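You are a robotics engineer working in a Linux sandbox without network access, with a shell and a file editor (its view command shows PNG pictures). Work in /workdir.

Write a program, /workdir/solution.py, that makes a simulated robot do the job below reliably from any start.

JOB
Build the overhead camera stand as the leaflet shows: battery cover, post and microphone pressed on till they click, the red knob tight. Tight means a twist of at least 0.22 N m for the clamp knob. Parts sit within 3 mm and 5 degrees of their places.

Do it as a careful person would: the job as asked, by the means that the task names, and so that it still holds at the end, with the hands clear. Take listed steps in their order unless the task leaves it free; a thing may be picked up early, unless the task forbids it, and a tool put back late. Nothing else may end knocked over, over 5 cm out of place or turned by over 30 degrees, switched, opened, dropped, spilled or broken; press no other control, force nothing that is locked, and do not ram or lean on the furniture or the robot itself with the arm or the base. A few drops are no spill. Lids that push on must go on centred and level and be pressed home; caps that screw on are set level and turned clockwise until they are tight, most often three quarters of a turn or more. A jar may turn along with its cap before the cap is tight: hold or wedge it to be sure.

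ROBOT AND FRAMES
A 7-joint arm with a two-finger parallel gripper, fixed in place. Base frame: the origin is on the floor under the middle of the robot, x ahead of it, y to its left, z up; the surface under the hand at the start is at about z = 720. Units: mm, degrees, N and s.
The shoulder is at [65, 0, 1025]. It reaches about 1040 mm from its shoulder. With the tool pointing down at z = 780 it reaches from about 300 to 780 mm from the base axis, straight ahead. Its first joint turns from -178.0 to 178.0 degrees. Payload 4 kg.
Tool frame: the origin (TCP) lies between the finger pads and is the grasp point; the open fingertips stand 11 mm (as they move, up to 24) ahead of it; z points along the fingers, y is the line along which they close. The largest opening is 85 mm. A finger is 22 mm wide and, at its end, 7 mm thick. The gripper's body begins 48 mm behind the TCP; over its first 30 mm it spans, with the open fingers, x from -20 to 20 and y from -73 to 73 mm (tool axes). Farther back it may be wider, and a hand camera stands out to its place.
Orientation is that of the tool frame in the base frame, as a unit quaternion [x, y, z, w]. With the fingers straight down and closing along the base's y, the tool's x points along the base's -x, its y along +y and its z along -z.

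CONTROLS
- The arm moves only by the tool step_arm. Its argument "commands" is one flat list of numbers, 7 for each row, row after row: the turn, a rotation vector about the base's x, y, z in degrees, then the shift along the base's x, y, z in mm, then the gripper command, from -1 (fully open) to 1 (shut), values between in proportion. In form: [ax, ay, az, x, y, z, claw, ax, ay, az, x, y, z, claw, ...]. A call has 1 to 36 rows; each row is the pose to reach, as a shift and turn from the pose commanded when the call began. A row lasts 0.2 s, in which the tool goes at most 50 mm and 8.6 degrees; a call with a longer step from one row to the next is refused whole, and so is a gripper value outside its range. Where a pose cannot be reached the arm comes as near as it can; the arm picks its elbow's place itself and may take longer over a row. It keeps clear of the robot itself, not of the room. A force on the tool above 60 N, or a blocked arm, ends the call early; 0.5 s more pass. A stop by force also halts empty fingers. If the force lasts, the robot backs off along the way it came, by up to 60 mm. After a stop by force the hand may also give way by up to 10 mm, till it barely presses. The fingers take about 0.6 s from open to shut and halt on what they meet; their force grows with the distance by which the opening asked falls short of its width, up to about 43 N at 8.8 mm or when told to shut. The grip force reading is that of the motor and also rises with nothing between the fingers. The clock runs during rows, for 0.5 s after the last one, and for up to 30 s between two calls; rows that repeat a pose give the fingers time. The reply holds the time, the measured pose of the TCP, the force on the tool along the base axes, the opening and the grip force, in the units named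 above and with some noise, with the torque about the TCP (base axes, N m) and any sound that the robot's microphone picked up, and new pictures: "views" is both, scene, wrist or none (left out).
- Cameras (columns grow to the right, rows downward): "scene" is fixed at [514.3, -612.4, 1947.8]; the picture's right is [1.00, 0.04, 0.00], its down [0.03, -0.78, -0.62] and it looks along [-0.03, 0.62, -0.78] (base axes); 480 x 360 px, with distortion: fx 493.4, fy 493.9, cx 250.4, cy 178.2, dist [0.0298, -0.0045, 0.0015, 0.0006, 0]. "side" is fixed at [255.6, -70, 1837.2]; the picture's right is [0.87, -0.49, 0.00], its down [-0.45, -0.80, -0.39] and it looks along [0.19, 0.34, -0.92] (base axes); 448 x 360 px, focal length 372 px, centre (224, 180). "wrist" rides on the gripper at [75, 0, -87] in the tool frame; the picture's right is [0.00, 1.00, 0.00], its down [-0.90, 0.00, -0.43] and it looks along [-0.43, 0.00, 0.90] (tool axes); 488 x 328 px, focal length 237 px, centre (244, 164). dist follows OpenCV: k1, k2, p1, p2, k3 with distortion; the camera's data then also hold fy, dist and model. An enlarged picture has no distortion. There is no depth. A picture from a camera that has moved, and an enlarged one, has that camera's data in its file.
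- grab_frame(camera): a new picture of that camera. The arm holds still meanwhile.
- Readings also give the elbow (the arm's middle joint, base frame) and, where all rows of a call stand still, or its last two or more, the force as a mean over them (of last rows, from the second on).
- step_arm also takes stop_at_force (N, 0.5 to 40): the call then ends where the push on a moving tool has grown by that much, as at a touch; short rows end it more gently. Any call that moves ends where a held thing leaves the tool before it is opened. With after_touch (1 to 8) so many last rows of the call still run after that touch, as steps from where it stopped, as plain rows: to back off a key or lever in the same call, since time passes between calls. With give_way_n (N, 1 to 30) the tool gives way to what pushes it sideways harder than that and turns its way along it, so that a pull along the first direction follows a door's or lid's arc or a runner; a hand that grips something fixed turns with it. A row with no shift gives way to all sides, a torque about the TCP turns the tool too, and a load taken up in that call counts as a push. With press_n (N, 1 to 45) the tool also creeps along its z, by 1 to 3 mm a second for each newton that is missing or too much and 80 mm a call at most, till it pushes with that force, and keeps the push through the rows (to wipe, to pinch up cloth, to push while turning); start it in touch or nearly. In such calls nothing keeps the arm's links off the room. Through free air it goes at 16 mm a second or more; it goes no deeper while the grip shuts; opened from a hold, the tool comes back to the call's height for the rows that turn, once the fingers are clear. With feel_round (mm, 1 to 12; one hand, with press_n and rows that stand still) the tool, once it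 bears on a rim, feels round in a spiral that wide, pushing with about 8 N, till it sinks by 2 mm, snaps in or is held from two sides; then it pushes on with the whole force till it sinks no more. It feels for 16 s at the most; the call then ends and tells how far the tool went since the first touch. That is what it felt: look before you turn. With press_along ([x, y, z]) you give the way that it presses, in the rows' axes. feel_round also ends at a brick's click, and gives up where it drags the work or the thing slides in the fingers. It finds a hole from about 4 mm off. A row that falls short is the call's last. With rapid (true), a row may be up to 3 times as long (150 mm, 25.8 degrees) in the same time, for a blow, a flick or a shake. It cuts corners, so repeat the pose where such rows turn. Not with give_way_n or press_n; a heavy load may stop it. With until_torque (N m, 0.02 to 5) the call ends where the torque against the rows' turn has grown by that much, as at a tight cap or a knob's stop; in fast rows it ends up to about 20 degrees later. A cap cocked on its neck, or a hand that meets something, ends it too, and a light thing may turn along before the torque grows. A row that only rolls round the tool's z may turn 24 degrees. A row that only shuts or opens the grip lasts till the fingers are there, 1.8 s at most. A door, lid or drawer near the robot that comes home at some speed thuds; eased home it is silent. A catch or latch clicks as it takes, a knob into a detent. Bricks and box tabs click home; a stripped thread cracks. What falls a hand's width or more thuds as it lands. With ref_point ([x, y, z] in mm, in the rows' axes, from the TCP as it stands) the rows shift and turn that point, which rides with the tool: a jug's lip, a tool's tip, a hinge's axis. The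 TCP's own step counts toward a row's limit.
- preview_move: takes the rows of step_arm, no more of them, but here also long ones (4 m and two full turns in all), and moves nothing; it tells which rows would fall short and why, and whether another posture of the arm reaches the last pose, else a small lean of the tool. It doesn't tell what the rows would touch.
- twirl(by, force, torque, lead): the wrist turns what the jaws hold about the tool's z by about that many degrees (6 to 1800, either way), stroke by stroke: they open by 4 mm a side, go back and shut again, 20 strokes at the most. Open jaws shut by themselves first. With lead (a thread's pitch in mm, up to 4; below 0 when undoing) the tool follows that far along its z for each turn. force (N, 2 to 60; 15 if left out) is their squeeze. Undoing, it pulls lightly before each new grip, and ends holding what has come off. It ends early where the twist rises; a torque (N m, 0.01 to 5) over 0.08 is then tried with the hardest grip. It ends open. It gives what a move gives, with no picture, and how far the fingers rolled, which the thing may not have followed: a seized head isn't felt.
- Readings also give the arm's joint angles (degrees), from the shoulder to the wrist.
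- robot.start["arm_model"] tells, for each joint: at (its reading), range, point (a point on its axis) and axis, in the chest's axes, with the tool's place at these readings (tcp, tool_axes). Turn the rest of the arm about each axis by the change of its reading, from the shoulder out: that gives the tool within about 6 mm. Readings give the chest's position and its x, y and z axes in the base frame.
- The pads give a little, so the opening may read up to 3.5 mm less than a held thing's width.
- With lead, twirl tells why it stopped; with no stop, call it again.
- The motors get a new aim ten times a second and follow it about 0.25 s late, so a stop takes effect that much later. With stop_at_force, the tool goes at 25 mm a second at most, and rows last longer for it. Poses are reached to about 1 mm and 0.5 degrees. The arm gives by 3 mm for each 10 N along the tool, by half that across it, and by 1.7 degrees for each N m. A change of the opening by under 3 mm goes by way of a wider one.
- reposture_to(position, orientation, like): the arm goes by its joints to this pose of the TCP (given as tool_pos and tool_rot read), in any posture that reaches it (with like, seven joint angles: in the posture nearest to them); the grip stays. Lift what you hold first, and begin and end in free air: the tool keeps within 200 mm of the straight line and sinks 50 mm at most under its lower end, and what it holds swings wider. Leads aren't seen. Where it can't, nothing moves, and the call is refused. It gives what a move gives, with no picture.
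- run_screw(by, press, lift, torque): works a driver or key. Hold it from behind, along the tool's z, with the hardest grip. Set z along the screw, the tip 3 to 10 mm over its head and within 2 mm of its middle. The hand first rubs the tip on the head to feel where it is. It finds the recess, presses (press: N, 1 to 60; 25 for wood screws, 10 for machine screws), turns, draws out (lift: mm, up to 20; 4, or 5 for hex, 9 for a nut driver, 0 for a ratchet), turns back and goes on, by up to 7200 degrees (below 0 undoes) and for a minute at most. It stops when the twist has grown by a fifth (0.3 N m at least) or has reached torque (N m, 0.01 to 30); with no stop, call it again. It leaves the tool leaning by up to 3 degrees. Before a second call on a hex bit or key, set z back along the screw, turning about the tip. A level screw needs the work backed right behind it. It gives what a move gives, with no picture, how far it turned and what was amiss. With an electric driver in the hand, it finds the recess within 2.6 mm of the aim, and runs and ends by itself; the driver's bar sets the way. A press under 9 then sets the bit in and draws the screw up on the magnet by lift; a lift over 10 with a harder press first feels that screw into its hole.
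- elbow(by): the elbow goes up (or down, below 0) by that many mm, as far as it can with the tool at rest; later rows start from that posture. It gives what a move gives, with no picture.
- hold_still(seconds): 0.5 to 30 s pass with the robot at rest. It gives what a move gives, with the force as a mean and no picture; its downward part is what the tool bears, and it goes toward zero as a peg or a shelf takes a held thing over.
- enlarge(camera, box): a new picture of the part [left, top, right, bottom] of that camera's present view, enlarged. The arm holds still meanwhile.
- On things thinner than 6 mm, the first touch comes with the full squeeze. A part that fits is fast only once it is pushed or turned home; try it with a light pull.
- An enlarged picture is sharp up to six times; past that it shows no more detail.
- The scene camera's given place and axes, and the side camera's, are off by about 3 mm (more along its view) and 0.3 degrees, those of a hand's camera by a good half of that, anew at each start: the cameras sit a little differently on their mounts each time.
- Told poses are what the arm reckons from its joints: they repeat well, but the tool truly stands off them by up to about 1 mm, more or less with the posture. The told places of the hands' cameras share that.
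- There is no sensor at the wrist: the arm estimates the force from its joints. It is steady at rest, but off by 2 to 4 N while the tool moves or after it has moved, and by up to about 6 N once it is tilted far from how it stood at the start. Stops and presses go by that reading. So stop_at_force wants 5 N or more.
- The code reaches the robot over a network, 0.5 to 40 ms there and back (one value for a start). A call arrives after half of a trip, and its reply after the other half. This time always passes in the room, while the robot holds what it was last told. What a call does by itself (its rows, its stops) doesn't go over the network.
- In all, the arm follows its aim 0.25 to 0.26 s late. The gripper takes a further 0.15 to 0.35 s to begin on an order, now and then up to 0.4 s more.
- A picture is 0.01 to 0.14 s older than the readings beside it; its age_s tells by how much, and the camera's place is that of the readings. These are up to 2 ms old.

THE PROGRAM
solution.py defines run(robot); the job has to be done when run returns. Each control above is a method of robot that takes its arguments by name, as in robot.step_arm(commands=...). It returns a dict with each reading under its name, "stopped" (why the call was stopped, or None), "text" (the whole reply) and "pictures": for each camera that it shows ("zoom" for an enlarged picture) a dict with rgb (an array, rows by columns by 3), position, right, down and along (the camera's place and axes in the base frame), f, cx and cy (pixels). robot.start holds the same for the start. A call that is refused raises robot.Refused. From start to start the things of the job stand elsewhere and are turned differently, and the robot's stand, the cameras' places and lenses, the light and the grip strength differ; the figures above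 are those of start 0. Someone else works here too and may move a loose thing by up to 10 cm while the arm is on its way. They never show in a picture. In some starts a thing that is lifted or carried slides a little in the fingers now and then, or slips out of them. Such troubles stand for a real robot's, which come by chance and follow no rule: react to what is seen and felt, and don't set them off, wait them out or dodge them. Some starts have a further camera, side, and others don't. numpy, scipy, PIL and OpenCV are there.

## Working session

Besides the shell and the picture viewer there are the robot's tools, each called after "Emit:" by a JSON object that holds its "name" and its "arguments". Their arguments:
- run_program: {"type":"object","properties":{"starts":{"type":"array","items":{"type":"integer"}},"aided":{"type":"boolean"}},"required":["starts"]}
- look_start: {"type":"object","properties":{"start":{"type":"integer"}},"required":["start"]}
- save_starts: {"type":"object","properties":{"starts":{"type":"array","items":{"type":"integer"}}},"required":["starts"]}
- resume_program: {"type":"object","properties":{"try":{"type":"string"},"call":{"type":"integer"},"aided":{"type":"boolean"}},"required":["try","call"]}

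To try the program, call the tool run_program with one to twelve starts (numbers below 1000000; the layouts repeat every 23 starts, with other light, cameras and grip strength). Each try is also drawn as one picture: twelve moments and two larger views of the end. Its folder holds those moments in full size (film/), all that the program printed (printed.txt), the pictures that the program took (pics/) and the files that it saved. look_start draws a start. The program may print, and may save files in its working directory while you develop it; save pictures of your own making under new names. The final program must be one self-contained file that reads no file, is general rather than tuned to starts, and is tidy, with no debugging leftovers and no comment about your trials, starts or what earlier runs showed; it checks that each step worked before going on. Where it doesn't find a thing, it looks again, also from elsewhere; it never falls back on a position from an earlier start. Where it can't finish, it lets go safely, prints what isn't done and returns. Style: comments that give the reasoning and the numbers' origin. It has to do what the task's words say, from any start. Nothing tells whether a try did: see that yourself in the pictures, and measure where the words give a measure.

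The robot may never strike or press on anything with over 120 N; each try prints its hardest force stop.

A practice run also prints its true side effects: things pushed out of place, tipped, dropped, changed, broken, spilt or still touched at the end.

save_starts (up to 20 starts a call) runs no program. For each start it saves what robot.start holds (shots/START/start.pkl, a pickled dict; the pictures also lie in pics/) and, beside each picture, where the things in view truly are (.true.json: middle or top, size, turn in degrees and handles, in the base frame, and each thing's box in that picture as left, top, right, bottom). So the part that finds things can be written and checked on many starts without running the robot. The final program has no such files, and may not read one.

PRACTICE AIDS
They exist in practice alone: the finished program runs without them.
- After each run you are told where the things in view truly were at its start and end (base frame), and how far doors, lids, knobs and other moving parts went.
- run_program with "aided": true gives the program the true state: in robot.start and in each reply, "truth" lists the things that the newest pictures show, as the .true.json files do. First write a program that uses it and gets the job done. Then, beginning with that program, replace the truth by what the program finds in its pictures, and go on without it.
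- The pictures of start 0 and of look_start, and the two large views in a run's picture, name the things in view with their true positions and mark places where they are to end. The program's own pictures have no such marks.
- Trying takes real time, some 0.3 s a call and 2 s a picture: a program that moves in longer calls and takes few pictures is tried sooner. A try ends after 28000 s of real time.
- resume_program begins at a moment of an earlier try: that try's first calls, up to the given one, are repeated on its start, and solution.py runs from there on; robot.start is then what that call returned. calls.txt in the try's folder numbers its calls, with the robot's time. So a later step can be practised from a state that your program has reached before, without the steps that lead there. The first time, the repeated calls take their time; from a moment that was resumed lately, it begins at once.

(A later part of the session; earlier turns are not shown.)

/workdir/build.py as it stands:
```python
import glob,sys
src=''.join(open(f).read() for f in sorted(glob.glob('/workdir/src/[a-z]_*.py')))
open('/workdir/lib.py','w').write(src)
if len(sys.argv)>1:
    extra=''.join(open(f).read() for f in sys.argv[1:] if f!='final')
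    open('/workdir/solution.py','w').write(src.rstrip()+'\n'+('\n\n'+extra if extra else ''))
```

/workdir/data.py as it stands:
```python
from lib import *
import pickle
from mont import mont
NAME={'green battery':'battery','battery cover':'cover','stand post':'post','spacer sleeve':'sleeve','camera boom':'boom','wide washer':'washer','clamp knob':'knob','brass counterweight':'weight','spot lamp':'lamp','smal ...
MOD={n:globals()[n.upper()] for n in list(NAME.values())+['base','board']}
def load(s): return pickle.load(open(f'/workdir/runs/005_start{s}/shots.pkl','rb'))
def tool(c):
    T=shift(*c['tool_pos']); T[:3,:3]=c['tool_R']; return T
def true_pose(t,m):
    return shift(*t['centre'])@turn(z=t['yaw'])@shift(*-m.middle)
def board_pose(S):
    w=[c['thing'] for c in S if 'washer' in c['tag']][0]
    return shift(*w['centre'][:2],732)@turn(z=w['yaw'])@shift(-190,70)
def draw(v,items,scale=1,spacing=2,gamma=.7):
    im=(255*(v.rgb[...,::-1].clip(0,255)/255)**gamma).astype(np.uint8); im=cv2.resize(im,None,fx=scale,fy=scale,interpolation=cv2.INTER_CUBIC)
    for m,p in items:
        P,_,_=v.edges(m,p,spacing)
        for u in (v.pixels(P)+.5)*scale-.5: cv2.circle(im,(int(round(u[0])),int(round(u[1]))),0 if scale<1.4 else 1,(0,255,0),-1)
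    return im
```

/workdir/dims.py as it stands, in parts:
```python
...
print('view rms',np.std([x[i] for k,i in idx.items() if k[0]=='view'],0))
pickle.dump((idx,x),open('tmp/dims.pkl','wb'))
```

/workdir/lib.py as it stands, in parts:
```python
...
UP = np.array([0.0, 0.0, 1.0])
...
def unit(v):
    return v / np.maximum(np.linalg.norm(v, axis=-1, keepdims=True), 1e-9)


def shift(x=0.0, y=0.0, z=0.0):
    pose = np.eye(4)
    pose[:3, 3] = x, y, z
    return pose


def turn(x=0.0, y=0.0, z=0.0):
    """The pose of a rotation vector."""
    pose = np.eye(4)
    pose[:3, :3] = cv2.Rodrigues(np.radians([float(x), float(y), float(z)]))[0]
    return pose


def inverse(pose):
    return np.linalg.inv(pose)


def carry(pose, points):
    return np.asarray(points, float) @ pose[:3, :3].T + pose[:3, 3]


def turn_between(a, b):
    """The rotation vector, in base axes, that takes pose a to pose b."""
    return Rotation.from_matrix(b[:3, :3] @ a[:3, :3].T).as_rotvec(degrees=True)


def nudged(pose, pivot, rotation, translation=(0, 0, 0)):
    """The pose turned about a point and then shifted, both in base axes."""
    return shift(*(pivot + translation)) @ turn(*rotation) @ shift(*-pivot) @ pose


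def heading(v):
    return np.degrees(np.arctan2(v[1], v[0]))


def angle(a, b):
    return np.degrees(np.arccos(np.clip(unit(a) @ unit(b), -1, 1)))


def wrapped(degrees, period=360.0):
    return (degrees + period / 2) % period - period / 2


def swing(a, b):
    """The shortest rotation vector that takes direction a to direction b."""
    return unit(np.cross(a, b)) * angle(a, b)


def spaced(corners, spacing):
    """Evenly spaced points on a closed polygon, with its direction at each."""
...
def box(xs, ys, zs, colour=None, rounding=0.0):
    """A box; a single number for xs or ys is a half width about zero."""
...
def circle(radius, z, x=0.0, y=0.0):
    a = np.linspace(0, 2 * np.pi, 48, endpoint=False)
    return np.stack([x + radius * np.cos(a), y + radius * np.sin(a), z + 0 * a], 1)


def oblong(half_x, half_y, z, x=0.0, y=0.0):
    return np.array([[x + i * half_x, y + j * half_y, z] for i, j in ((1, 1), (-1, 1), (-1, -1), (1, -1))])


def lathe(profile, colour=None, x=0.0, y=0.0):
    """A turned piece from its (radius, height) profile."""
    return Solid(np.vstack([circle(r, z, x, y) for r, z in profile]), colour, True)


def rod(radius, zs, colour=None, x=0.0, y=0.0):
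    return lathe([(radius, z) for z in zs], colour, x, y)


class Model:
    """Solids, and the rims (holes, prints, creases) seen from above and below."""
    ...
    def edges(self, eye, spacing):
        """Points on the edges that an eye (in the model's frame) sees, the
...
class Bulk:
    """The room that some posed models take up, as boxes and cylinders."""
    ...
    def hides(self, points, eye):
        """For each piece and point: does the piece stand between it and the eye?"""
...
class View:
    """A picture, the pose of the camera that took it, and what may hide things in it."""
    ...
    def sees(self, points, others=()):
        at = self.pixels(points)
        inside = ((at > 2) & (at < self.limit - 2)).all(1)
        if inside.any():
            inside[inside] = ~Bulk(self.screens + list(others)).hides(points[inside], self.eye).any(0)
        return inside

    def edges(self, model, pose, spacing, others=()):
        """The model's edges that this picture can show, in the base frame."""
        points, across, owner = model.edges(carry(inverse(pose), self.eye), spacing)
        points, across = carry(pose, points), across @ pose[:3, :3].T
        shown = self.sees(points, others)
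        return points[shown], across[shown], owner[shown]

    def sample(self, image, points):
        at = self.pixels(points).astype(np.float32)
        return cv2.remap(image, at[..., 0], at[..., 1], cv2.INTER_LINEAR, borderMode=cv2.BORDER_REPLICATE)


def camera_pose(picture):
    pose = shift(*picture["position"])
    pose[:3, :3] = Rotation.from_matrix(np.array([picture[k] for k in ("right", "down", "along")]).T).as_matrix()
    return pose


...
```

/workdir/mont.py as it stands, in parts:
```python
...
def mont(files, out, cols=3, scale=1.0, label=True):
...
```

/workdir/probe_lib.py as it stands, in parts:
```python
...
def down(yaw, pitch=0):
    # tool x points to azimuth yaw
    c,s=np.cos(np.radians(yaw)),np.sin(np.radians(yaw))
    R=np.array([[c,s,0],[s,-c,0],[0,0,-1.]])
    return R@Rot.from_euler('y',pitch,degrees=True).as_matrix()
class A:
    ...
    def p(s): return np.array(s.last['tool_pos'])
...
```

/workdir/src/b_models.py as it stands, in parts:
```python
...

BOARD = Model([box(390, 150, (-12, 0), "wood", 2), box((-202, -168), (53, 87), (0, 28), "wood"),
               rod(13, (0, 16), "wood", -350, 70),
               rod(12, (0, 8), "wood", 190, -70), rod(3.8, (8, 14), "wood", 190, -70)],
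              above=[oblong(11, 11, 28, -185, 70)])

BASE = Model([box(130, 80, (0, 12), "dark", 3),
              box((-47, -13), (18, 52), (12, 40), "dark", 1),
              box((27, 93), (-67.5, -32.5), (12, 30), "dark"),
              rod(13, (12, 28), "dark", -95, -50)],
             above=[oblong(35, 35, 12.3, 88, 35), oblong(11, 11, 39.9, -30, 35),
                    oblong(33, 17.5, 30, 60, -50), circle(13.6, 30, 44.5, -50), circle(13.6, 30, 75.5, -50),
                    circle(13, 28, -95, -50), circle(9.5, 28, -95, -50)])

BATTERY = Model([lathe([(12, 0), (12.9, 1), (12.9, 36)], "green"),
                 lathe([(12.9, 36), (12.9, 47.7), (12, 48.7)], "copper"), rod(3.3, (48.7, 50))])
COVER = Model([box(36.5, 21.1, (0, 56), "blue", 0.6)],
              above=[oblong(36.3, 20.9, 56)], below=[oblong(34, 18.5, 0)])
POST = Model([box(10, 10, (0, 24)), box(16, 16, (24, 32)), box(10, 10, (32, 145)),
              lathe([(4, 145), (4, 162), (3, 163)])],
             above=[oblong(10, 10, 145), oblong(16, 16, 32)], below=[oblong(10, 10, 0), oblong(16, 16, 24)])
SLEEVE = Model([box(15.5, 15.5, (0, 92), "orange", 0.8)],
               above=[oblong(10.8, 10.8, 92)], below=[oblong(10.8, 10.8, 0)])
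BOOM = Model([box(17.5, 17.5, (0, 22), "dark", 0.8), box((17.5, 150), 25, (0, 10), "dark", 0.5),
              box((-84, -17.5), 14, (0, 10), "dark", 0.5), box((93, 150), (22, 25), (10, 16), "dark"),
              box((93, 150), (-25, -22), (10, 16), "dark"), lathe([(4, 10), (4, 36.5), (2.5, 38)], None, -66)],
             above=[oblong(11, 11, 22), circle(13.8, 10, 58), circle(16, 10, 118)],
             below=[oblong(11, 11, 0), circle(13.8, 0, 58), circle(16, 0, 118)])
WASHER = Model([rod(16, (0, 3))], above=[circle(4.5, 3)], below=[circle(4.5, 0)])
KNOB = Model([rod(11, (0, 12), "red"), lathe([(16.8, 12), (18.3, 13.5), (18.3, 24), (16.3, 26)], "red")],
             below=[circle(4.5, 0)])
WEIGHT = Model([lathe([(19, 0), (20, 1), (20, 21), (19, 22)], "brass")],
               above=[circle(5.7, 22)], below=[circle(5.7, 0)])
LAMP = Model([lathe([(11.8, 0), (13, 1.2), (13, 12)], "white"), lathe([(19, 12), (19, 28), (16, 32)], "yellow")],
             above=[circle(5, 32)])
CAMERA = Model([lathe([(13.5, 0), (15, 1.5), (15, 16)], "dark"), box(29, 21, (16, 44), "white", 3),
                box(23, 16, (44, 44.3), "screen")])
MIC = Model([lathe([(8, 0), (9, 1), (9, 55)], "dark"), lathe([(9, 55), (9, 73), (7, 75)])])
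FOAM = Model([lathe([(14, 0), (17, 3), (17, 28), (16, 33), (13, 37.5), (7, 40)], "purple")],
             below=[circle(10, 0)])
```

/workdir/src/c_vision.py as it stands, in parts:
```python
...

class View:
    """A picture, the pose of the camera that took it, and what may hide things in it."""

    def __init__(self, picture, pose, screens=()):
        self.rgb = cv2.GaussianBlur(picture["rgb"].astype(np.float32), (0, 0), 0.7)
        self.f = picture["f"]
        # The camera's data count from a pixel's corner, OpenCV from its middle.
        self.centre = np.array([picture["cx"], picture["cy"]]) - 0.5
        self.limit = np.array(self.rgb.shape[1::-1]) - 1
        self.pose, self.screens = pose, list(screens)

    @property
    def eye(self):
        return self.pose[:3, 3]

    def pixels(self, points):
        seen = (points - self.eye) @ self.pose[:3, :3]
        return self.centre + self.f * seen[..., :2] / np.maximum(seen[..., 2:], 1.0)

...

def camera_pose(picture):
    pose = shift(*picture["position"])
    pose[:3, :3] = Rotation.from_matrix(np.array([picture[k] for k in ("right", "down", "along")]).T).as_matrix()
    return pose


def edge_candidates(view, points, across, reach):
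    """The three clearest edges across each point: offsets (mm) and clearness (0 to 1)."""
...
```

View /workdir/tmp/a.png

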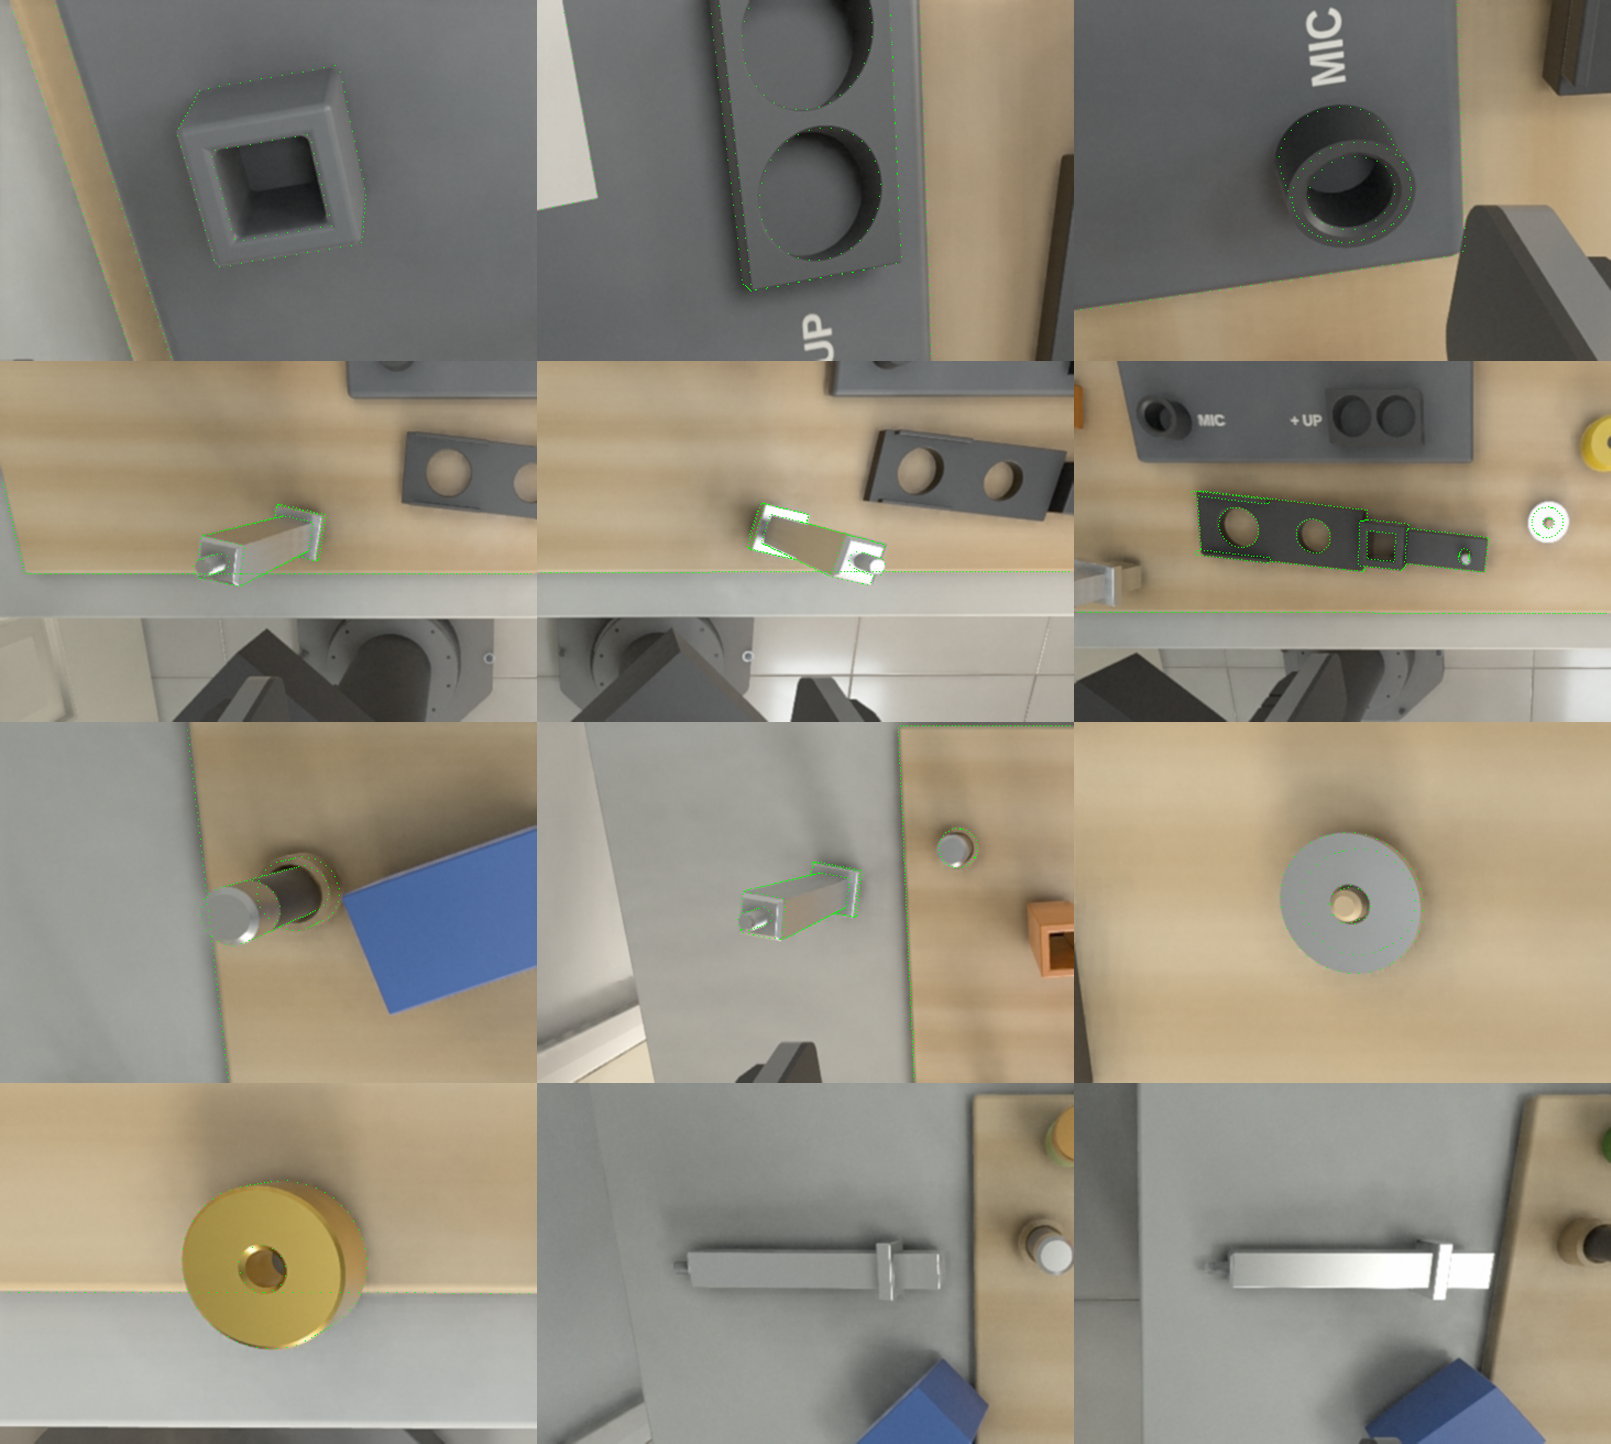

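```bash
cd /workdir; python3 - <<'E'
import re
s=open('src/b_models.py').read()
s=s.replace('box((-202, -168), (53, 87), (0, 28), "wood")','box((-207.6, -172.4), (52.4, 87.6), (0, 28), "wood")').replace('oblong(11, 11, 28, -185, 70)','oblong(10.7, 10.7, 28, -190, 70)')
s=s.replace('rod(13, (0, 16), "wood", -350, 70)','rod(13.6, (0, 14), "wood", -350, 70)').replace('rod(3.8, (8, 14)','rod(3.7, (8, 16)')
s=s.replace('rod(13, (12, 28), "dark", -95, -50)','rod(13.6, (12, 28), "dark", -95, -50)').replace('circle(13, 28, -95, -50), circle(9.5, 28, -95, -50)','circle(13.6, 28, -95, -50), circle(10.8, 28, -95, -50)')
s=s.replace('oblong(35, 35, 12.3, 88, 35), oblong(11, 11, 39.9, -30, 35)','oblong(35.2, 35.2, 12.4, 88, 35), oblong(10.7, 10.7, 39.8, -30, 35)')
s=s.replace('''box(10, 10, (0, 24)), box(16, 16, (24, 32)), box(10, 10, (32, 145)),
              lathe([(4, 145), (4, 162), (3, 163)])],
             above=[oblong(10, 10, 145), oblong(16, 16, 32)], below=[oblong(10, 10, 0), oblong(16, 16, 24)])''','''box(10, 10, (0, 26), None, 1), box(16, 16, (26, 34), None, 1), box(10, 10, (34, 147), None, 1),
              lathe([(4, 147), (4, 162), (3, 163)])],
             above=[oblong(9.4, 9.4, 147), oblong(15.4, 15.4, 34)], below=[oblong(9.4, 9.4, 0), oblong(15.4, 15.4, 26)])''')
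s=s.replace('None, -66)','None, -69)').replace('circle(13.8, 10, 58)','circle(13.8, 10, 57.5)').replace('circle(13.8, 0, 58)','circle(13.8, 0, 57.5)')
s=s.replace('above=[circle(5.7, 22)], below=[circle(5.7, 0)]','above=[circle(5.8, 22), circle(19, 22)], below=[circle(5.8, 0), circle(19, 0)]')
s=s.replace('above=[circle(5, 32)]','above=[circle(5, 32), circle(16, 32)]')
s=s.replace('rod(3.3, (48.7, 50))])','rod(3.3, (48.7, 50))],\n                above=[circle(12, 48.7)])')
s=s.replace('(7, 75)])])','(7, 75)])],\n            above=[circle(7, 75)])')
open('src/b_models.py','w').write(s)
E
python3 build.py; python3 dims.py | grep -v -e ^cam\  ; cat > t.py <<'E'
from data import *
idx,x=pickle.load(open('tmp/dims.pkl','rb'))
np.set_printoptions(precision=2,suppress=True,linewidth=200)
st={}
for s in range(8):
    S=load(s); B=board_pose(S); d=x[idx[('cam',s)]]
    V=[(c,View(c,camera_pose(c)@shift(*d[3:])@turn(*d[:3]))) for c in S if c['cam']=='wrist']
    pad=carry(B,[[88+30,90+30,12],[88-30,90-30,12],[88,90,12]]); tab=carry(B,[[xx,yy,-12] for xx in range(-400,401,50) for yy in (-170,170)])
    pads=np.array([np.median(v.sample(v.rgb,pad[None])[0],0) for c,v in V if v.sees(pad).all()])
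    tabs=np.array([np.median(v.sample(v.rgb,tab[None,v.sees(tab)])[0],0) for c,v in V if c['tag']=='tile' and v.sees(tab).sum()>2])
    w=np.median(pads,0); t=np.median(tabs,0); print(s,'pad',w,pads[:,1].min().round(),pads[:,1].max().round(),'table/pad',t/w)
    for c,v in V:
        if 'thing' not in c or c['thing']['tilt']: continue
        n=NAME[c['tag']]; m=MOD[n]; p=true_pose(c['thing'],m)
        for mm,pp in ((m,p),(BOARD,B)):
          P,A,O=v.edges(mm,pp,2)
          for o,so in enumerate(mm.solids[:1] if mm is BOARD else mm.solids):
            if so.colour and (O==o).sum()>3:
                Q=P[O==o]-A[O==o]*(2 if mm is m else 8); keep=~np.delete(Bulk([(mm,pp)]).hides(Q,v.eye),o,0).any(0)
                if keep.sum()<3: continue
                rgb=v.sample(v.rgb,Q[None,keep])/(t/t.mean()*w.mean()); hsv=cv2.cvtColor(rgb.astype(np.float32),cv2.COLOR_RGB2HSV)[0]
                hsv[:,0]=(hsv[:,0]+30)%360-30
                st.setdefault((n if so.colour=='dark' else '')+so.colour,[]).append(np.median(hsv,0))
for k,a in st.items():
    print(k,len(a),*[np.percentile(np.array(a)[:,i],[0,15,50,85,100]) for i in range(3)])
E
python3 t.py
```

```text
rms 0.18803176862963267
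battery 0 S xy [ 0. -0.] half [12.82 12.85] z 0.49 35.83 sup 0.67
battery 1 S xy [-0.03  0.02] half [12.45 12.56] z 34.94 49.18 sup 0.66
battery 2 S xy [0.03 0.03] half [3.21 3.22] z 50.00 49.60 sup 0.62
battery 3 R xy [-0.02  0.03] half [12.04 12.1 ] z 49.27 49.27 sup 0.78
cover 0 S xy [0. 0.] half [36.45 21.06] z -0.28 56.47 sup 0.88
cover 1 R xy [-0.16  0.09] half [36.19 20.85] z 56.57 56.57 sup 0.85
post 0 S xy [-0. -0.] half [ 9.87 10.06] z 0.76 25.73 sup 0.61
post 1 S xy [ 0.26 -0.05] half [15.56 15.82] z 31.92 35.16 sup 0.60
post 2 S xy [0.18 0.25] half [10.  10.1] z 35.32 145.71 sup 0.62
post 3 S xy [0.2  0.34] half [3.67 3.94] z 149.47 161.80 sup 0.61
post 4 R xy [0.01 0.19] half [8.14 8.24] z 149.20 149.20 sup 0.50
post 5 R xy [ 0.19 -0.01] half [15.75 15.99] z 33.70 33.70 sup 0.62
sleeve 0 S xy [-0.  0.] half [15.48 15.45] z 0.26 92.60 sup 0.83
sleeve 1 R xy [0.13 0.11] half [10.75 10.78] z 92.36 92.36 sup 0.83
boom 0 S xy [-0.12  0.16] half [17.15 17.5 ] z -0.02 22.36 sup 0.64
boom 1 S xy [84.04  0.07] half [65.84 24.76] z 1.36 10.12 sup 0.79
boom 2 S xy [-51.22   0.16] half [32.64 13.73] z 0.13 9.74 sup 0.84
boom 3 S xy [121.32  25.03] half [28.27 -0.1 ] z 8.93 16.27 sup 0.58
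boom 4 S xy [121.23 -24.89] half [28.17 -0.12] z 7.33 15.90 sup 0.65
boom 5 S xy [-67.96  -0.  ] half [3.03 3.77] z 10.47 38.60 sup 0.54
boom 6 R xy [0.04 0.22] half [11.08 11.21] z 22.37 22.37 sup 0.60
boom 7 R xy [56.88  0.03] half [13.5  13.86] z 10.36 10.36 sup 0.69
boom 8 R xy [118.21   0.02] half [15.93 15.87] z 9.35 9.35 sup 0.62
washer 0 S xy [-0. -0.] half [15.93 16.06] z 2.26 2.97 sup 0.84
washer 1 R xy [ 0.07 -0.08] half [4.12 4.21] z 2.81 2.81 sup 0.69
knob 1 S xy [-0.47 -0.05] half [18.44 18.32] z 13.31 25.36 sup 0.52
weight 0 S xy [0. 0.] half [19.08 19.05] z -3.63 24.56 sup 0.67
weight 1 R xy [ 0.05 -0.  ] half [5.65 5.68] z 22.41 22.41 sup 0.70
weight 2 R xy [-0.01  0.03] half [19.2  19.19] z 22.91 22.91 sup 0.80
lamp 1 S xy [0.08 0.26] half [19.11 18.92] z 10.13 30.45 sup 0.81
lamp 2 R xy [0.05 0.31] half [4.92 4.9 ] z 31.40 31.40 sup 0.85
lamp 3 R xy [-0.45  0.38] half [16.72 16.22] z 31.64 31.64 sup 0.60
camera 1 S xy [-0.21  0.1 ] half [29.11 21.11] z 15.46 43.52 sup 0.80
camera 2 S xy [-0.2  0.1] half [22.86 15.84] z 43.84 43.84 sup 0.92
mic 0 S xy [ 0. -0.] half [8.88 9.07] z 0.02 54.94 sup 0.76
mic 1 S xy [0.07 0.  ] half [8.88 8.96] z 55.15 72.79 sup 0.67
mic 2 R xy [0.15 0.35] half [6.96 7.37] z 75.65 75.65 sup 0.47
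foam 0 S xy [-0.  0.] half [17.02 16.95] z -0.48 38.92 sup 0.73
base 0 S xy [-0. -0.] half [129.8   79.68] z 1.47 11.68 sup 0.83
base 1 S xy [-30.06  35.23] half [16.89 16.94] z 12.36 39.90 sup 0.52
base 2 S xy [ 60.02 -49.88] half [32.71 17.4 ] z 12.01 30.92 sup 0.58
base 3 S xy [-94.98 -49.69] half [14.03 13.76] z 13.20 23.64 sup 0.49
base 4 R xy [88.15 35.17] half [35.38 35.28] z 12.68 12.68 sup 0.87
base 5 R xy [-29.71  35.16] half [10.65 10.52] z 39.76 39.76 sup 0.70
base 6 R xy [ 60.26 -50.09] half [33.04 17.42] z 30.00 30.00 sup 0.73
base 7 R xy [ 44.54 -49.98] half [13.7  13.65] z 30.07 30.07 sup 0.68
base 8 R xy [ 75.45 -49.94] half [13.69 13.6 ] z 30.29 30.29 sup 0.68
base 9 R xy [-95.39 -48.45] half [13.29 12.04] z 27.16 27.16 sup 0.40
base 10 R xy [-94.84 -49.74] half [11.01 10.87] z 24.28 24.28 sup 0.43
board 0 S xy [-0. -0.] half [389.42 149.79] z -11.90 -0.40 sup 0.53
board 1 S xy [-190.58   70.13] half [16.38 17.53] z 0.48 29.26 sup 0.48
board 2 S xy [-350.36   70.86] half [11.36 10.8 ] z -8.13 18.49 sup 0.29
board 3 S xy [190.06 -69.82] half [15.95 16.02] z 10.01 11.08 sup 0.61
board 4 S xy [190.12 -69.53] half [3.77 3.87] z 10.70 12.22 sup 0.56
board 5 R xy [-189.75   70.24] half [10.72 10.55] z 28.27 28.27 sup 0.74
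view rms [0.02 0.02 0.02 0.32 0.3  0.19]
0 pad [218.18 214.4  208.22] 194.0 239.0 table/pad [0.69 0.7  0.71]
1 pad [218.13 215.61 217.47] 203.0 232.0 table/pad [0.73 0.75 0.76]
2 pad [170.32 167.34 165.54] 147.0 195.0 table/pad [0.69 0.71 0.72]
3 pad [198.94 199.6  187.95] 182.0 204.0 table/pad [0.66 0.67 0.67]
4 pad [200.08 197.11 185.12] 187.0 212.0 table/pad [0.66 0.68 0.69]
5 pad [208.59 207.75 199.59] 196.0 227.0 table/pad [0.67 0.67 0.66]
6 pad [203.67 216.34 219.05] 209.0 243.0 table/pad [0.7  0.71 0.72]
7 pad [195.29 190.42 183.42] 168.0 210.0 table/pad [0.7  0.71 0.71]
brass 16 [40.46 40.88 41.89 46.01 59.66] [0.35 0.55 0.66 0.69 0.73] [0.49 0.65 0.8  1.13 1.25]
wood 145 [ 31.25  32.33  33.57  34.91 225.03] [0.25 0.3  0.34 0.39 0.69] [0.43 0.61 0.78 0.91 1.03]
red 14 [1.64 2.21 2.58 3.64 3.68] [0.56 0.56 0.61 0.66 0.68] [0.65 0.76 0.8  0.86 0.93]
purple 14 [267.69 270.81 272.9  274.36 276.7 ] [0.25 0.28 0.3  0.32 0.33] [0.43 0.46 0.51 0.56 0.57]
white 16 [ 19.45  26.37  29.94  37.63 257.57] [0.01 0.02 0.03 0.05 0.08] [0.73 0.79 0.86 1.   1.1 ]
screen 16 [207.37 212.26 219.29 231.88 249.75] [0.01 0.04 0.07 0.11 0.24] [0.16 0.2  0.34 0.48 0.78]
boomdark 80 [ -3.9   27.83  35.12 216.89 276.87] [0.02 0.03 0.04 0.1  0.31] [0.11 0.19 0.27 0.39 0.44]
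green 30 [ 53.23  68.33  77.49 107.13 111.79] [0.22 0.24 0.45 0.5  0.54] [0.34 0.39 0.42 0.46 0.47]
copper 30 [29.82 31.9  33.25 42.76 61.09] [0.04 0.15 0.53 0.7  0.72] [0.4  0.48 0.78 1.24 1.33]
orange 14 [22.04 22.74 24.43 25.24 25.75] [0.57 0.6  0.73 0.78 0.8 ] [0.5  0.56 0.65 0.71 0.83]
micdark 16 [29.47 31.6  32.92 33.77 34.18] [0.25 0.28 0.3  0.33 0.37] [0.23 0.24 0.27 0.3  0.32]
yellow 12 [44.91 45.77 46.3  47.15 48.04] [0.7  0.7  0.73 0.77 0.82] [0.79 0.84 0.9  0.94 0.96]
blue 6 [222.51 222.69 224.44 244.4  252.93] [0.2  0.24 0.39 0.65 0.65] [0.4  0.42 0.46 0.51 0.6 ]
```

```bash
cd /workdir; python3 - <<'E'
s=open('src/b_models.py').read()
s=s.replace('None, -69)','None, -68)').replace('57.5)','57)')
s=s.replace('box(10, 10, (34, 147), None, 1)','box(10, 10, (34, 147.5), None, 1)').replace('(4, 147), (4, 162)','(4, 147.5), (4, 162)').replace('oblong(9.4, 9.4, 147)','oblong(8.6, 8.6, 147.5)')
s+='''# An A3 sheet on a prop, leaning back by 27 degrees from its lower edge.
LEAFLET = Model([box(210, (0, 4), (0, 297), "busy")])
LEAFLET_LEAN = turn(x=-27)
BASE_ON_BOARD = shift(0, 55)
# Board, base and the base's white pad as they look from afar.
WORKPLACE = Model([box(390, 150, (-12, 0), "wood"), box(130, (-25, 135), (0, 12), "dark"),
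                   box((53, 123), (55, 125), (12, 13), "white")])


class Part:
    """A kind of part.

    sides: how often it repeats in a full turn about z (0: round).
    rests: the turns from upright in which it can lie still on a flat surface.
    reversible: it is the same upside down.
    """

    def __init__(self, name, model, colours, sides, rests, reversible=False):
        self.name, self.model, self.colours, self.sides = name, model, colours, sides
        self.rests = [np.eye(4)] + [turn(*r) for r in rests]
        self.reversible = reversible


LYING, ON_FLANK, ON_HEAD = (0, 90, 0), (90, 0, 0), (0, 180, 0)
PARTS = {p.name: p for p in (
    Part("first battery", BATTERY, ("green", "copper"), 0, [LYING]),
    Part("second battery", BATTERY, ("green", "copper"), 0, [LYING]),
    Part("cover", COVER, ("blue",), 2, [LYING, ON_FLANK, ON_HEAD]),
    Part("post", POST, ("busy",), 4, [(0, 93, 0)]),
    Part("sleeve", SLEEVE, ("orange",), 4, [LYING], True),
    Part("boom", BOOM, ("dark",), 1, [(0, 174.2, 0)]),
    Part("washer", WASHER, ("busy",), 0, [], True),
    Part("knob", KNOB, ("red",), 0, [(0, 61, 0), LYING, ON_HEAD]),
    Part("weight", WEIGHT, ("brass",), 0, [LYING], True),
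    Part("lamp", LAMP, ("yellow",), 0, [(0, 60, 0), LYING, ON_HEAD]),
    Part("camera", CAMERA, ("busy",), 2, [(0, 49, 0), LYING, ON_FLANK, ON_HEAD]),
    Part("mic", MIC, ("busy",), 0, [LYING]),
    Part("foam", FOAM, ("purple",), 0, [LYING, ON_HEAD]))}


'''
s=s.replace('below=[circle(10, 0)])\n\n\n','below=[circle(10, 0)])\n')
open('src/b_models.py','w').write(s)
s=open('src/c_vision.py').read()
s=s.replace('''class View:''','''# Hue, saturation and brightness (1: the grey table) of each paint. The ranges are
# wide because faces seen at a slant mirror the wood, and flat tops the lamps.
COLOURS = {"wood": ((24, 42), (0.2, 0.55), (0.5, 9)), "green": ((65, 150), (0.2, 2), (0.15, 9)),
           "copper": ((22, 38), (0.55, 2), (0.3, 9)), "orange": ((12, 29), (0.52, 2), (0.2, 9)),
           "blue": ((205, 245), (0.25, 2), (0.1, 9)), "purple": ((255, 305), (0.18, 2), (0.15, 9)),
           "red": ((-15, 10), (0.3, 2), (0.2, 9)), "brass": ((37, 52), (0.5, 2), (0.3, 9)),
           "yellow": ((44, 60), (0.5, 2), (0.4, 9)), "dark": (None, (-1, 0.35), (-1, 0.65)),
           "white": (None, (-1, 0.22), (0.75, 9)), "screen": (None, (-1, 2), (-1, 0.8))}
DIRECTIONS = 8


def within(value, span, soft):
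    return np.clip(0.5 + np.minimum(value - span[0], span[1] - value) / soft, 0, 1)


class View:''')
s=s.replace('''        self.pose, self.screens = pose, list(screens)
''','''        self.pose, self.screens = pose, list(screens)
        # Until the table has been found: most of the room is grey.
        self.grey = np.median(self.rgb.reshape(-1, 3), 0)
        self.maps = {}
''')
s=s.replace('''

def camera_pose''','''
    def slopes(self):
        """For each of eight directions: how clear an edge runs across it, 0 to 1."""
        if "slopes" not in self.maps:
            level = np.log(cv2.GaussianBlur(self.rgb, (0, 0), 0.7) + 30)
            gx, gy = cv2.Sobel(level, -1, 1, 0, scale=1 / 8), cv2.Sobel(level, -1, 0, 1, scale=1 / 8)
            xx, xy, yy = (gx * gx).sum(2), (gx * gy).sum(2), (gy * gy).sum(2)
            # Most pixels show no edge, so the median is this camera's grain.
            power = (xx + yy) / (8 * np.median(xx + yy) + 1e-4)
            clear = power ** 2 / (power ** 2 + 1)
            a = np.arange(DIRECTIONS, dtype=np.float32) * np.pi / DIRECTIONS
            self.maps["slopes"] = [clear * ((c * c * xx + 2 * c * s * xy + s * s * yy) / (xx + yy + 1e-9)) ** 3
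                                   for c, s in zip(np.cos(a), np.sin(a))]
        return self.maps["slopes"]

    def near_edges(self, pixels):
        """The slopes, each spread over that many pixels to either side."""
        size = 2 * int(round(pixels)) + 1
        if size not in self.maps:
            self.maps[size] = np.array([cv2.blur(cv2.dilate(s, np.ones((size, size))), (size, size))
                                        for s in self.slopes()])
        return self.maps[size]

    def colour(self, name):
        """How well each pixel fits a paint. "busy" is where edges cross, as on
        print or bare metal and never on the plain table or along its rim."""
        if name == "busy" and name not in self.maps:
            spread = [cv2.blur(s, (21, 21)) for s in self.slopes()]
            crossing = np.max([np.minimum(spread[k], spread[k - DIRECTIONS // 2]) for k in range(DIRECTIONS)], 0)
            self.maps[name] = np.clip(crossing / 0.12, 0, 1)
        if name not in self.maps:
            hue, saturation, value = cv2.split(cv2.cvtColor(self.rgb / self.grey, cv2.COLOR_RGB2HSV))
            hues, saturations, values = COLOURS[name]
            fits = within(saturation, saturations, 0.1) * within(value, values, 0.15)
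            if hues:
                fits *= within(wrapped(hue - np.mean(hues)) + np.mean(hues), hues, 5)
            self.maps[name] = fits
        return self.maps[name]

    def paint(self, model, pose, points, across, owner, inset):
        """For the given edge points: (colour, points just inside, points just outside)."""
        bulk = Bulk([(model, pose)])
        inner, outer = points - inset * across, points + 1.5 * inset * across
        covered = bulk.hides(inner, self.eye) & (np.arange(len(model.solids))[:, None] != owner)
        bare = ~covered.any(0)
        free = ~bulk.hides(outer + 2 * model.radius * unit(outer - self.eye), self.eye).any(0)
        colours = np.array([s.colour or "" for s in model.solids] + [""] * len(model.rims))[owner]
        return [(c, inner[bare & (colours == c)], outer[free & (colours == c)]) for c in sorted(set(colours) - {""})]


def camera_pose''')
s+='''def fit(model, pose, views, spread, reach, others=(), axes=np.eye(3)):
    """The pose that lays the model on the edges in the views.

    spread: how far it may be off, as three turns and three shifts about the
    model's middle, along the given axes. reach: how far to look for edges at first.
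    """
    pivot = carry(pose, model.middle)
    basis = np.kron(np.eye(2), axes) * np.asarray(spread, float)
    # The arm's own error moves each picture by about 0.3 mm; that is solved for
    # alongside, so that it isn't mistaken for a tilt. Unknowns count in spreads.
    state = np.zeros(6 + 3 * len(views))
    current = pose
    random = np.random.default_rng(0)
    for window in (reach, max(reach / 2.5, 1.5), 1.2):
        rows, offsets, clearness, noise = [], [], [], []
        middle = carry(current, model.middle)
        for k, view in enumerate(views):
            points, across, _ = view.edges(model, current, max(model.radius / 30, 1.5), others)
            if len(points) < 8:
                continue
            grain = view.grain(middle)
            found = edge_candidates(view, points, across, max(window, 2.5 * grain))
            row = np.zeros((len(points), len(state)))
            row[:, :6] = np.hstack([np.radians(np.cross(points - middle, across)), across]) @ basis
            row[:, 6 + 3 * k:9 + 3 * k] = 0.3 * across * (len(views) > 1)
            rows.append(row), offsets.append(found[0]), clearness.append(found[1])
            noise.append(np.full(len(points), np.hypot(0.2, 0.35 * grain)))
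        if not rows:
            break
        rows, offsets, clearness, noise = map(np.concatenate, (rows, offsets, clearness, noise))
        offsets = offsets + (rows @ state)[:, None]
        if window > 2:
            # Trying many poses first keeps a near but wrong edge from catching the fit.
            steps = random.normal(size=(400, 6)) * np.minimum(1, 0.3 * window / np.sqrt((rows[:, :6] ** 2).mean(0) + 1e-9))
            tries = state + np.pad(steps * np.linspace(0, 1, 400)[:, None] ** 0.5, ((0, 0), (0, len(state) - 6)))
            miss = (offsets - (tries @ rows.T)[..., None]) / (window / 4)
            state = tries[(clearness / (1 + miss ** 2)).max(2).sum(1).argmax()]
        for width in np.geomspace(window / 3, window / 6, 6):
            miss = offsets - (rows @ state)[:, None]
            trust = clearness * np.exp(-0.5 * miss ** 2 / (width ** 2 + noise[:, None] ** 2))
            pick = np.arange(len(trust)), trust.argmax(1)
            # Neighbouring points share their errors: six count as one measurement.
            weighted = rows.T * (trust[pick] / (6 * noise ** 2))
            state = np.linalg.solve(weighted @ rows + np.eye(len(state)), weighted @ offsets[pick])
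        change = basis @ state[:6]
        current = nudged(pose, pivot, change[:3], change[3:])
    return current


def match(model, pose, views, others=()):
    """How well the views bear the pose out, 0 to 1: the share of the model's
    edges that are there, less for paint that is missing inside or spills outside."""
    support, inside, outside = [], [], []
    for view in views:
        points, across, owner = view.edges(model, pose, max(model.radius / 30, 1.5), others)
        if len(points) < 8:
            continue
        grain = view.grain(points.mean(0))
        slack = np.hypot(0.7, 0.6 * grain)
        offsets, clearness = edge_candidates(view, points, across, 2.5 * slack)
        support.append((clearness * np.exp(-0.5 * (offsets / slack) ** 2)).max(1))
        for colour, inner, outer in view.paint(model, pose, points, across, owner, max(2.0, 2 * grain)):
            if len(inner):
                inside.append(view.sample(view.colour(colour), inner[None])[0])
            if len(outer) and COLOURS.get(colour, [None])[0]:
                outside.append(view.sample(view.colour(colour), outer[None])[0])

    def mean(values, default):
        return float(np.concatenate(values).mean()) if values else default

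    return mean(support, 0.0) * (0.3 + 0.7 * mean(inside, 1.0)) * (1 - 0.7 * mean(outside, 0.0))


def scan(model, pose, offsets, views, tolerance):
    """Tries the pose shifted by each offset. Gives the best score and its pose."""
    total, weight = np.zeros(len(offsets)), 0.0
    spacing = max(model.radius / 12, 3.5)
    for view in views:
        points, across, owner = model.edges(carry(inverse(pose), view.eye), spacing)
        points, across = carry(pose, points), across @ pose[:3, :3].T
        shown = view.sees(points)
        if shown.mean() < 0.3:
            continue
        points, across, owner = points[shown], across[shown], owner[shown]
        moves = (offsets @ view.pose[:3, :3]).T.astype(np.float32)

        def cells(some):
            x, y, z = ((some - view.eye) @ view.pose[:3, :3]).T.astype(np.float32)[:, :, None] + moves[:, None]
            scale = np.float32(view.f) / z
            column, row = (np.clip(v * scale + np.float32(c + 0.5), 0, end).astype(np.int32)
                           for v, c, end in zip((x, y), view.centre, view.limit))
            return row * np.int32(view.limit[0] + 1) + column

        normal = view.pixels(points + across) - view.pixels(points)
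        direction = np.round(heading(normal.T) * DIRECTIONS / 180).astype(np.int32) % DIRECTIONS
        edges = view.near_edges(max(1.0, tolerance / view.grain(pose[:3, 3])))
        score = edges.take(cells(points) + direction[:, None] * np.int32(edges[0].size)).mean(0)
        paints = [p for p in view.paint(model, pose, points, across, owner, 2 * tolerance) if len(p[1]) > 3]
        for colour, inner, outer in paints:
            score += view.colour(colour).take(cells(inner)).mean(0) / len(paints)
            if len(outer) and colour != "white":
                score -= 0.5 * view.colour(colour).take(cells(outer)).mean(0) / len(paints)
        total += shown.mean() * score
        weight += shown.mean()
    best = total.argmax()
    return total[best] / (weight + 0.1), shift(*offsets[best]) @ pose


def grid(xs, ys, step):
    x, y = np.meshgrid(np.arange(xs[0], xs[1] + 1e-6, step), np.arange(ys[0], ys[1] + 1e-6, step))
    return np.stack([x, y, 0 * x], -1)


'''
open('src/c_vision.py','w').write(s)
E
cat > src/d_bench.py <<'E'
# ------------------------------------------------------- what stands where

TABLE_HEIGHT = 720.0  # from the task; only a first guess, the base's fit gives the true one


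def find_workplace(views):
    """The board's rough pose from the fixed cameras, or None."""
    floor = grid((-900, 1000), (-1000, 1000), 10) + (TABLE_HEIGHT + 12) * UP
    wood = sum(v.sample(v.colour("wood"), floor) * v.sees(floor.reshape(-1, 3)).reshape(floor.shape[:2])
               for v in views)
    wood = cv2.GaussianBlur(wood, (0, 0), 14)
    tries = []
    for _ in range(2):  # a door or floor may be wooden too
        seed = floor.reshape(-1, 3)[wood.argmax()]
        wood[np.linalg.norm(floor - seed, axis=2) < 350] = 0
        offsets = grid((-300, 300), (-120, 120), 20).reshape(-1, 3)
        tries += [scan(WORKPLACE, shift(*seed) @ turn(z=yaw), carry(turn(z=yaw), offsets), views, 10)
                  for yaw in range(0, 360, 3)]
    score, pose = max(tries, key=lambda t: t[0])
    return fit(WORKPLACE, pose, views[:1], (0.01, 0.01, 2, 15, 15, 0.1), 20), score


def find_leaflet(views, board):
    """The leaflet's pose, or None. It stands behind the board, facing it."""
    tries = []
    for x, yaw in itertools.product((-200, 0, 200), range(-45, 46, 3)):
        offsets = grid((-100, 100), (-160, 160), 10).reshape(-1, 3) @ board[:3, :3].T
        tries.append(scan(LEAFLET, board @ shift(x, 310, -12) @ turn(z=yaw) @ LEAFLET_LEAN, offsets, views, 7))
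    score, pose = max(tries, key=lambda t: t[0])
    return fit(LEAFLET, pose, views, (0.01, 0.01, 2, 10, 10, 0.1), 15), score


class Bench:
    """The poses of the board, the base, the leaflet and the parts, as last seen."""

    def __init__(self, board, leaflet):
        self.board, self.base, self.leaflet = board, board @ BASE_ON_BOARD, leaflet
        self.poses = {}

    def things(self, without=None):
        fixed = [(BOARD, self.board), (BASE, self.base), (LEAFLET, self.leaflet)]
        return fixed + [(part.model, pose) for part, pose in self.poses.items() if part is not without]

    def level(self, points):
        """The height of the table, the board or the base's plate under the points."""
        height = np.full(points.shape[:-1], self.board[2, 3] - 12)
        for model, pose in ((BOARD, self.board), (BASE, self.base)):
            plate = model.solids[0]
            over = (np.abs(carry(inverse(pose), points)[..., :2]) < plate.half[:2]).all(-1)
            height[over] = pose[2, 3] + plate.middle[2] + plate.half[2]
        return height

    def balance(self, views):
        """Sets the views' grey to that of the table round the board."""
        rim = carry(self.board, spaced(oblong(420, 170, -12), 10)[0])
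        return np.median(np.vstack([v.sample(v.rgb, rim[None])[0][v.sees(rim)] for v in views]), 0)

    def seeds(self, part, views, count):
        """Spots where the views agree on the part's colours and nothing known stands."""
        cells = carry(self.board, grid((-700, 700), (-200, 420), 6))
        # 12 mm up lies inside every part but the flattest, whether it stands or lies.
        cells[..., 2] = self.level(cells) + min(12.0, part.model.size[2])
        flat = cells.reshape(-1, 3)
        total, seen = np.zeros(len(flat)), np.zeros(len(flat))
        others = self.things(part)
        for view in views:
            shown = np.full(view.rgb.shape[:2], 1.0, np.float32)
            for model, pose in view.screens + others:
                for solid in model.solids[model in (BOARD, BASE):]:
                    if ((carry(pose, solid.corners) - view.eye) @ view.pose[:3, 2]).min() > 1:
                        outline = cv2.convexHull(view.pixels(carry(pose, solid.corners)).astype(np.int32))
                        cv2.fillConvexPoly(shown, outline, 0)
            shown[[0, -1]] = shown[:, [0, -1]] = 0
            fits = np.max([view.colour(c) for c in part.colours], 0)
            if "busy" in part.colours:
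                shown = cv2.erode(shown, np.ones((17, 17)))
            weight = view.sample(shown, cells).ravel()
            total += weight * view.sample(fits, cells).ravel()
            seen += weight
        presence = (total / (seen + 0.7)).reshape(cells.shape[:2])
        # The base is dark and busy by itself, so it comes last.
        if part.colours[0] in ("dark", "busy"):
            presence[cells[..., 2] > self.base[2, 3] + 13] *= 0.4
        presence = cv2.GaussianBlur(presence, (0, 0), 1.2).ravel()
        for _ in range(count):
            if presence.max() < 0.15:
                return
            spot = flat[presence.argmax()]
            presence[np.linalg.norm(flat - spot, axis=1) < 35] = 0
            yield spot

    def rested(self, model, pose):
        """The pose lowered or raised till the model bears on what is under it."""
        corners = carry(pose, model.corners)
        return shift(z=(self.level(corners) - corners[:, 2]).max()) @ pose

    def guesses(self, part, seed, views):
        """The best-looking rough poses in which the part could rest over the seed."""
        model, found = part.model, []
        for rest in part.rests:
            corners = carry(rest, model.corners - model.middle)
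            low, high = corners.min(0), corners.max(0)
            erect = abs(rest[2, 2]) > 0.999
            period = 360 if not erect else 360 / part.sides if part.sides else 0
            # Steps of yaw that move the outline by 5 mm at the most.
            steps = int(np.ceil(np.radians(period) * np.hypot(*high[:2]) / 5)) or 1
            around = grid((low[0] - 4, high[0] + 4), (low[1] - 4, high[1] + 4), 3).reshape(-1, 3)
            tries = []
            for yaw in np.arange(steps) * period / steps:
                offsets = carry(turn(z=yaw), around)
                offsets[:, 2] = self.level(seed + offsets) - self.level(seed)
                pose = shift(*seed[:2], self.level(seed) - low[2]) @ turn(z=yaw) @ rest @ shift(*-model.middle)
                tries.append((*scan(model, pose, offsets, views, 1.6), yaw))
            best = max(tries, key=lambda t: t[0])
            # End for end often looks nearly as good, so that is tried as well.
            rivals = [t for t in tries if abs(wrapped(t[2] - best[2], period or 1)) > period / 3]
            found += [best] + sorted(rivals, key=lambda t: -t[0])[:1]
        found.sort(key=lambda t: -t[0])
        return [t[1] for t in found[:5] if t[0] > 0.75 * found[0][0]]

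    def refined(self, part, pose, views, reach=7.0):
        """Fits the part freely, as it may lean on an edge; if that leaves it as good
        as flat in one of its rests, it is fitted again as resting. Gives score and pose."""
        model, others = part.model, self.things(part)
        pose = fit(model, pose, views, (7, 7, 5, 3, 3, 4), reach, others)
        pose = fit(model, pose, views, (4, 4, 3, 2, 2, 2), 3, others)
        score = match(model, pose, views, others)
        upward = pose[2, :3]
        spins = np.arange(part.sides) * 360 / part.sides if part.sides else [heading(upward) - 180]
        nearest = min((turn(z=spin)[:3, :3] @ rest[2, :3] for rest in part.rests for spin in spins),
                      key=lambda v: angle(v, upward))
        middle = carry(pose, model.middle)
        flat = self.rested(model, nudged(pose, middle, swing(pose[:3, :3] @ nearest, UP)))
        if angle(nearest, upward) < 12 and abs(carry(flat, model.middle)[2] - middle[2]) < 4:
            flat = fit(model, flat, views, (0.05, 0.05, 3, 2, 2, 0.1), 2, others)
            flat_score = match(model, flat, views, others)
            if flat_score > 0.9 * score:
                return max(score, flat_score), flat
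        # Nothing floats, and nothing sinks into the bench.
        corners = carry(pose, model.corners)
        room = (corners[:, 2] - self.level(corners)).min()
        return score * (0.9 if -2.5 < room < 2.5 else 0.75), pose

    def search(self, part, views, seeds):
        """The best (score, pose) of the part over the seeds."""
        best = 0.0, None
        for seed in seeds:
            ring = seed + oblong(15, 15, 10)
            useful = [v for v in views if v.sees(ring).mean() > 0.7]
            useful = sorted(useful, key=lambda v: np.linalg.norm(v.eye - seed))[:4]
            for guess in self.guesses(part, seed, useful[:3]) if useful else ():
                best = max(best, self.refined(part, guess, useful), key=lambda t: t[0])
            if best[0] > 0.62:
                break
        return best


E
python3 build.py; cat > t.py <<'E'
from data import *
import time
LF={0:(682,540,-44),1:(688,522,-47),2:(842,150,-91),3:(637,559,-37),4:(676,477,-48),5:(601,693,-42),6:(733,508,-58),7:(660,562,-61)}
np.set_printoptions(precision=1,suppress=True,linewidth=200)
ims=[]
for s in range(8):
    st=pickle.load(open(f'shots/{s}/start.pkl','rb')); B=board_pose(load(s))
    L=shift(*LF[s][:2],720)@turn(z=LF[s][2])@shift(0,-96.5)@LEAFLET_LEAN
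    for cams in (['scene'],['scene','side']):
        V=[View(st['pictures'][c],camera_pose(st['pictures'][c])) for c in cams]
        t=time.time(); b,sc=find_workplace(V); t1=time.time(); l,sl=find_leaflet(V,b)
        print(s,len(cams),'board %.2f'%sc,(inverse(B)@b)[:3,3],turn_between(B,b),'leaflet %.2f'%sl,(l[:3,3]-L[:3,3])@B[:3,:3],turn_between(L,l),'%.1f %.1f'%(t1-t,time.time()-t1))
        if len(cams)==1: ims.append(draw(V[0],[(WORKPLACE,b),(LEAFLET,l)],1,8,1))
mont(ims,'tmp/a.png',4,.8)
E
python3 t.py
```

```text
0 1 board 1.61 [-6.2 -2.4 -0. ] [-0.  -0.   0.2] leaflet 1.53 [-3.1  4.4 -0. ] [-0.  -0.   0.4] 0.6 0.3
0 2 board 1.68 [-6.1 -2.4 -0. ] [-0.  -0.   0.2] leaflet 1.59 [4.5 4.  0. ] [-0.   0.   0.3] 1.3 0.6
1 1 board 1.68 [-8.2 11.1  0. ] [ 0.  -0.  -0.3] leaflet 1.50 [-2.4 16.8  0. ] [ 0.  -0.  -0.2] 0.6 0.3
1 2 board 1.71 [-8.1 11.2  0. ] [ 0.  -0.  -0.2] leaflet 1.57 [-1.2 12.8  0. ] [ 0.  -0.  -0.3] 1.3 0.5
2 1 board 1.62 [ 1.7  1.1 -0. ] [-0.   0.  -0.1] leaflet 1.51 [ 2.8  4.4 -0. ] [-0.   0.  -0.5] 0.6 0.3
2 2 board 1.63 [ 1.7  1.1 -0. ] [-0.   0.  -0.1] leaflet 1.58 [ 0.4  4.5 -0. ] [-0.   0.  -0.4] 1.2 0.5
3 1 board 1.58 [ 5.6  1.9 -0. ] [0. 0. 0.] leaflet 1.53 [ 2.5 18.9 -0. ] [0.  0.  0.5] 0.6 0.3
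3 2 board 1.61 [ 5.7  2.1 -0. ] [ 0.  0. -0.] leaflet 1.59 [ 3.9 18.3  0. ] [-0.   0.   0.5] 1.3 0.5
4 1 board 1.57 [-8.1 -6.3 -0. ] [ 0.  0. -1.] leaflet 1.59 [-2. -4. -0.] [ 0.   0.  -0.6] 0.6 0.3
4 2 board 1.59 [-8.2 -6.5 -0. ] [ 0.  0. -1.] leaflet 1.54 [-7.3 -3.7 -0. ] [ 0.   0.  -0.9] 1.3 0.6
5 1 board 1.63 [-2.3  2.8 -0. ] [-0.   0.  -0.2] leaflet 1.50 [ 1.3  4.5 -0. ] [-0.   0.  -0.6] 0.7 0.2
5 2 board 1.70 [-2.3  2.8 -0. ] [-0.   0.  -0.2] leaflet 1.58 [-2.6  4.7 -0. ] [-0.   0.  -0.4] 1.2 0.5
6 1 board 1.56 [-1.3 -7.9 -0. ] [-0.   0.   0.2] leaflet 1.51 [ 2.4 -6.4 -0. ] [-0.   0.   0.3] 0.6 0.2
6 2 board 1.52 [-1.2 -8.  -0. ] [-0.   0.   0.2] leaflet 1.55 [3.2 6.4 0. ] [ 0.  -0.   0.3] 1.2 0.5
7 1 board 1.61 [10.7  4.  -0. ] [-0.  0. -0.] leaflet 1.59 [15.5  8.3 -0. ] [-0.   0.  -0.3] 0.6 0.2
7 2 board 1.50 [10.7  4.  -0. ] [-0.  0. -0.] leaflet 1.60 [ 8.8 15.  -0. ] [-0.  -0.  -0.1] 1.2 0.5
```

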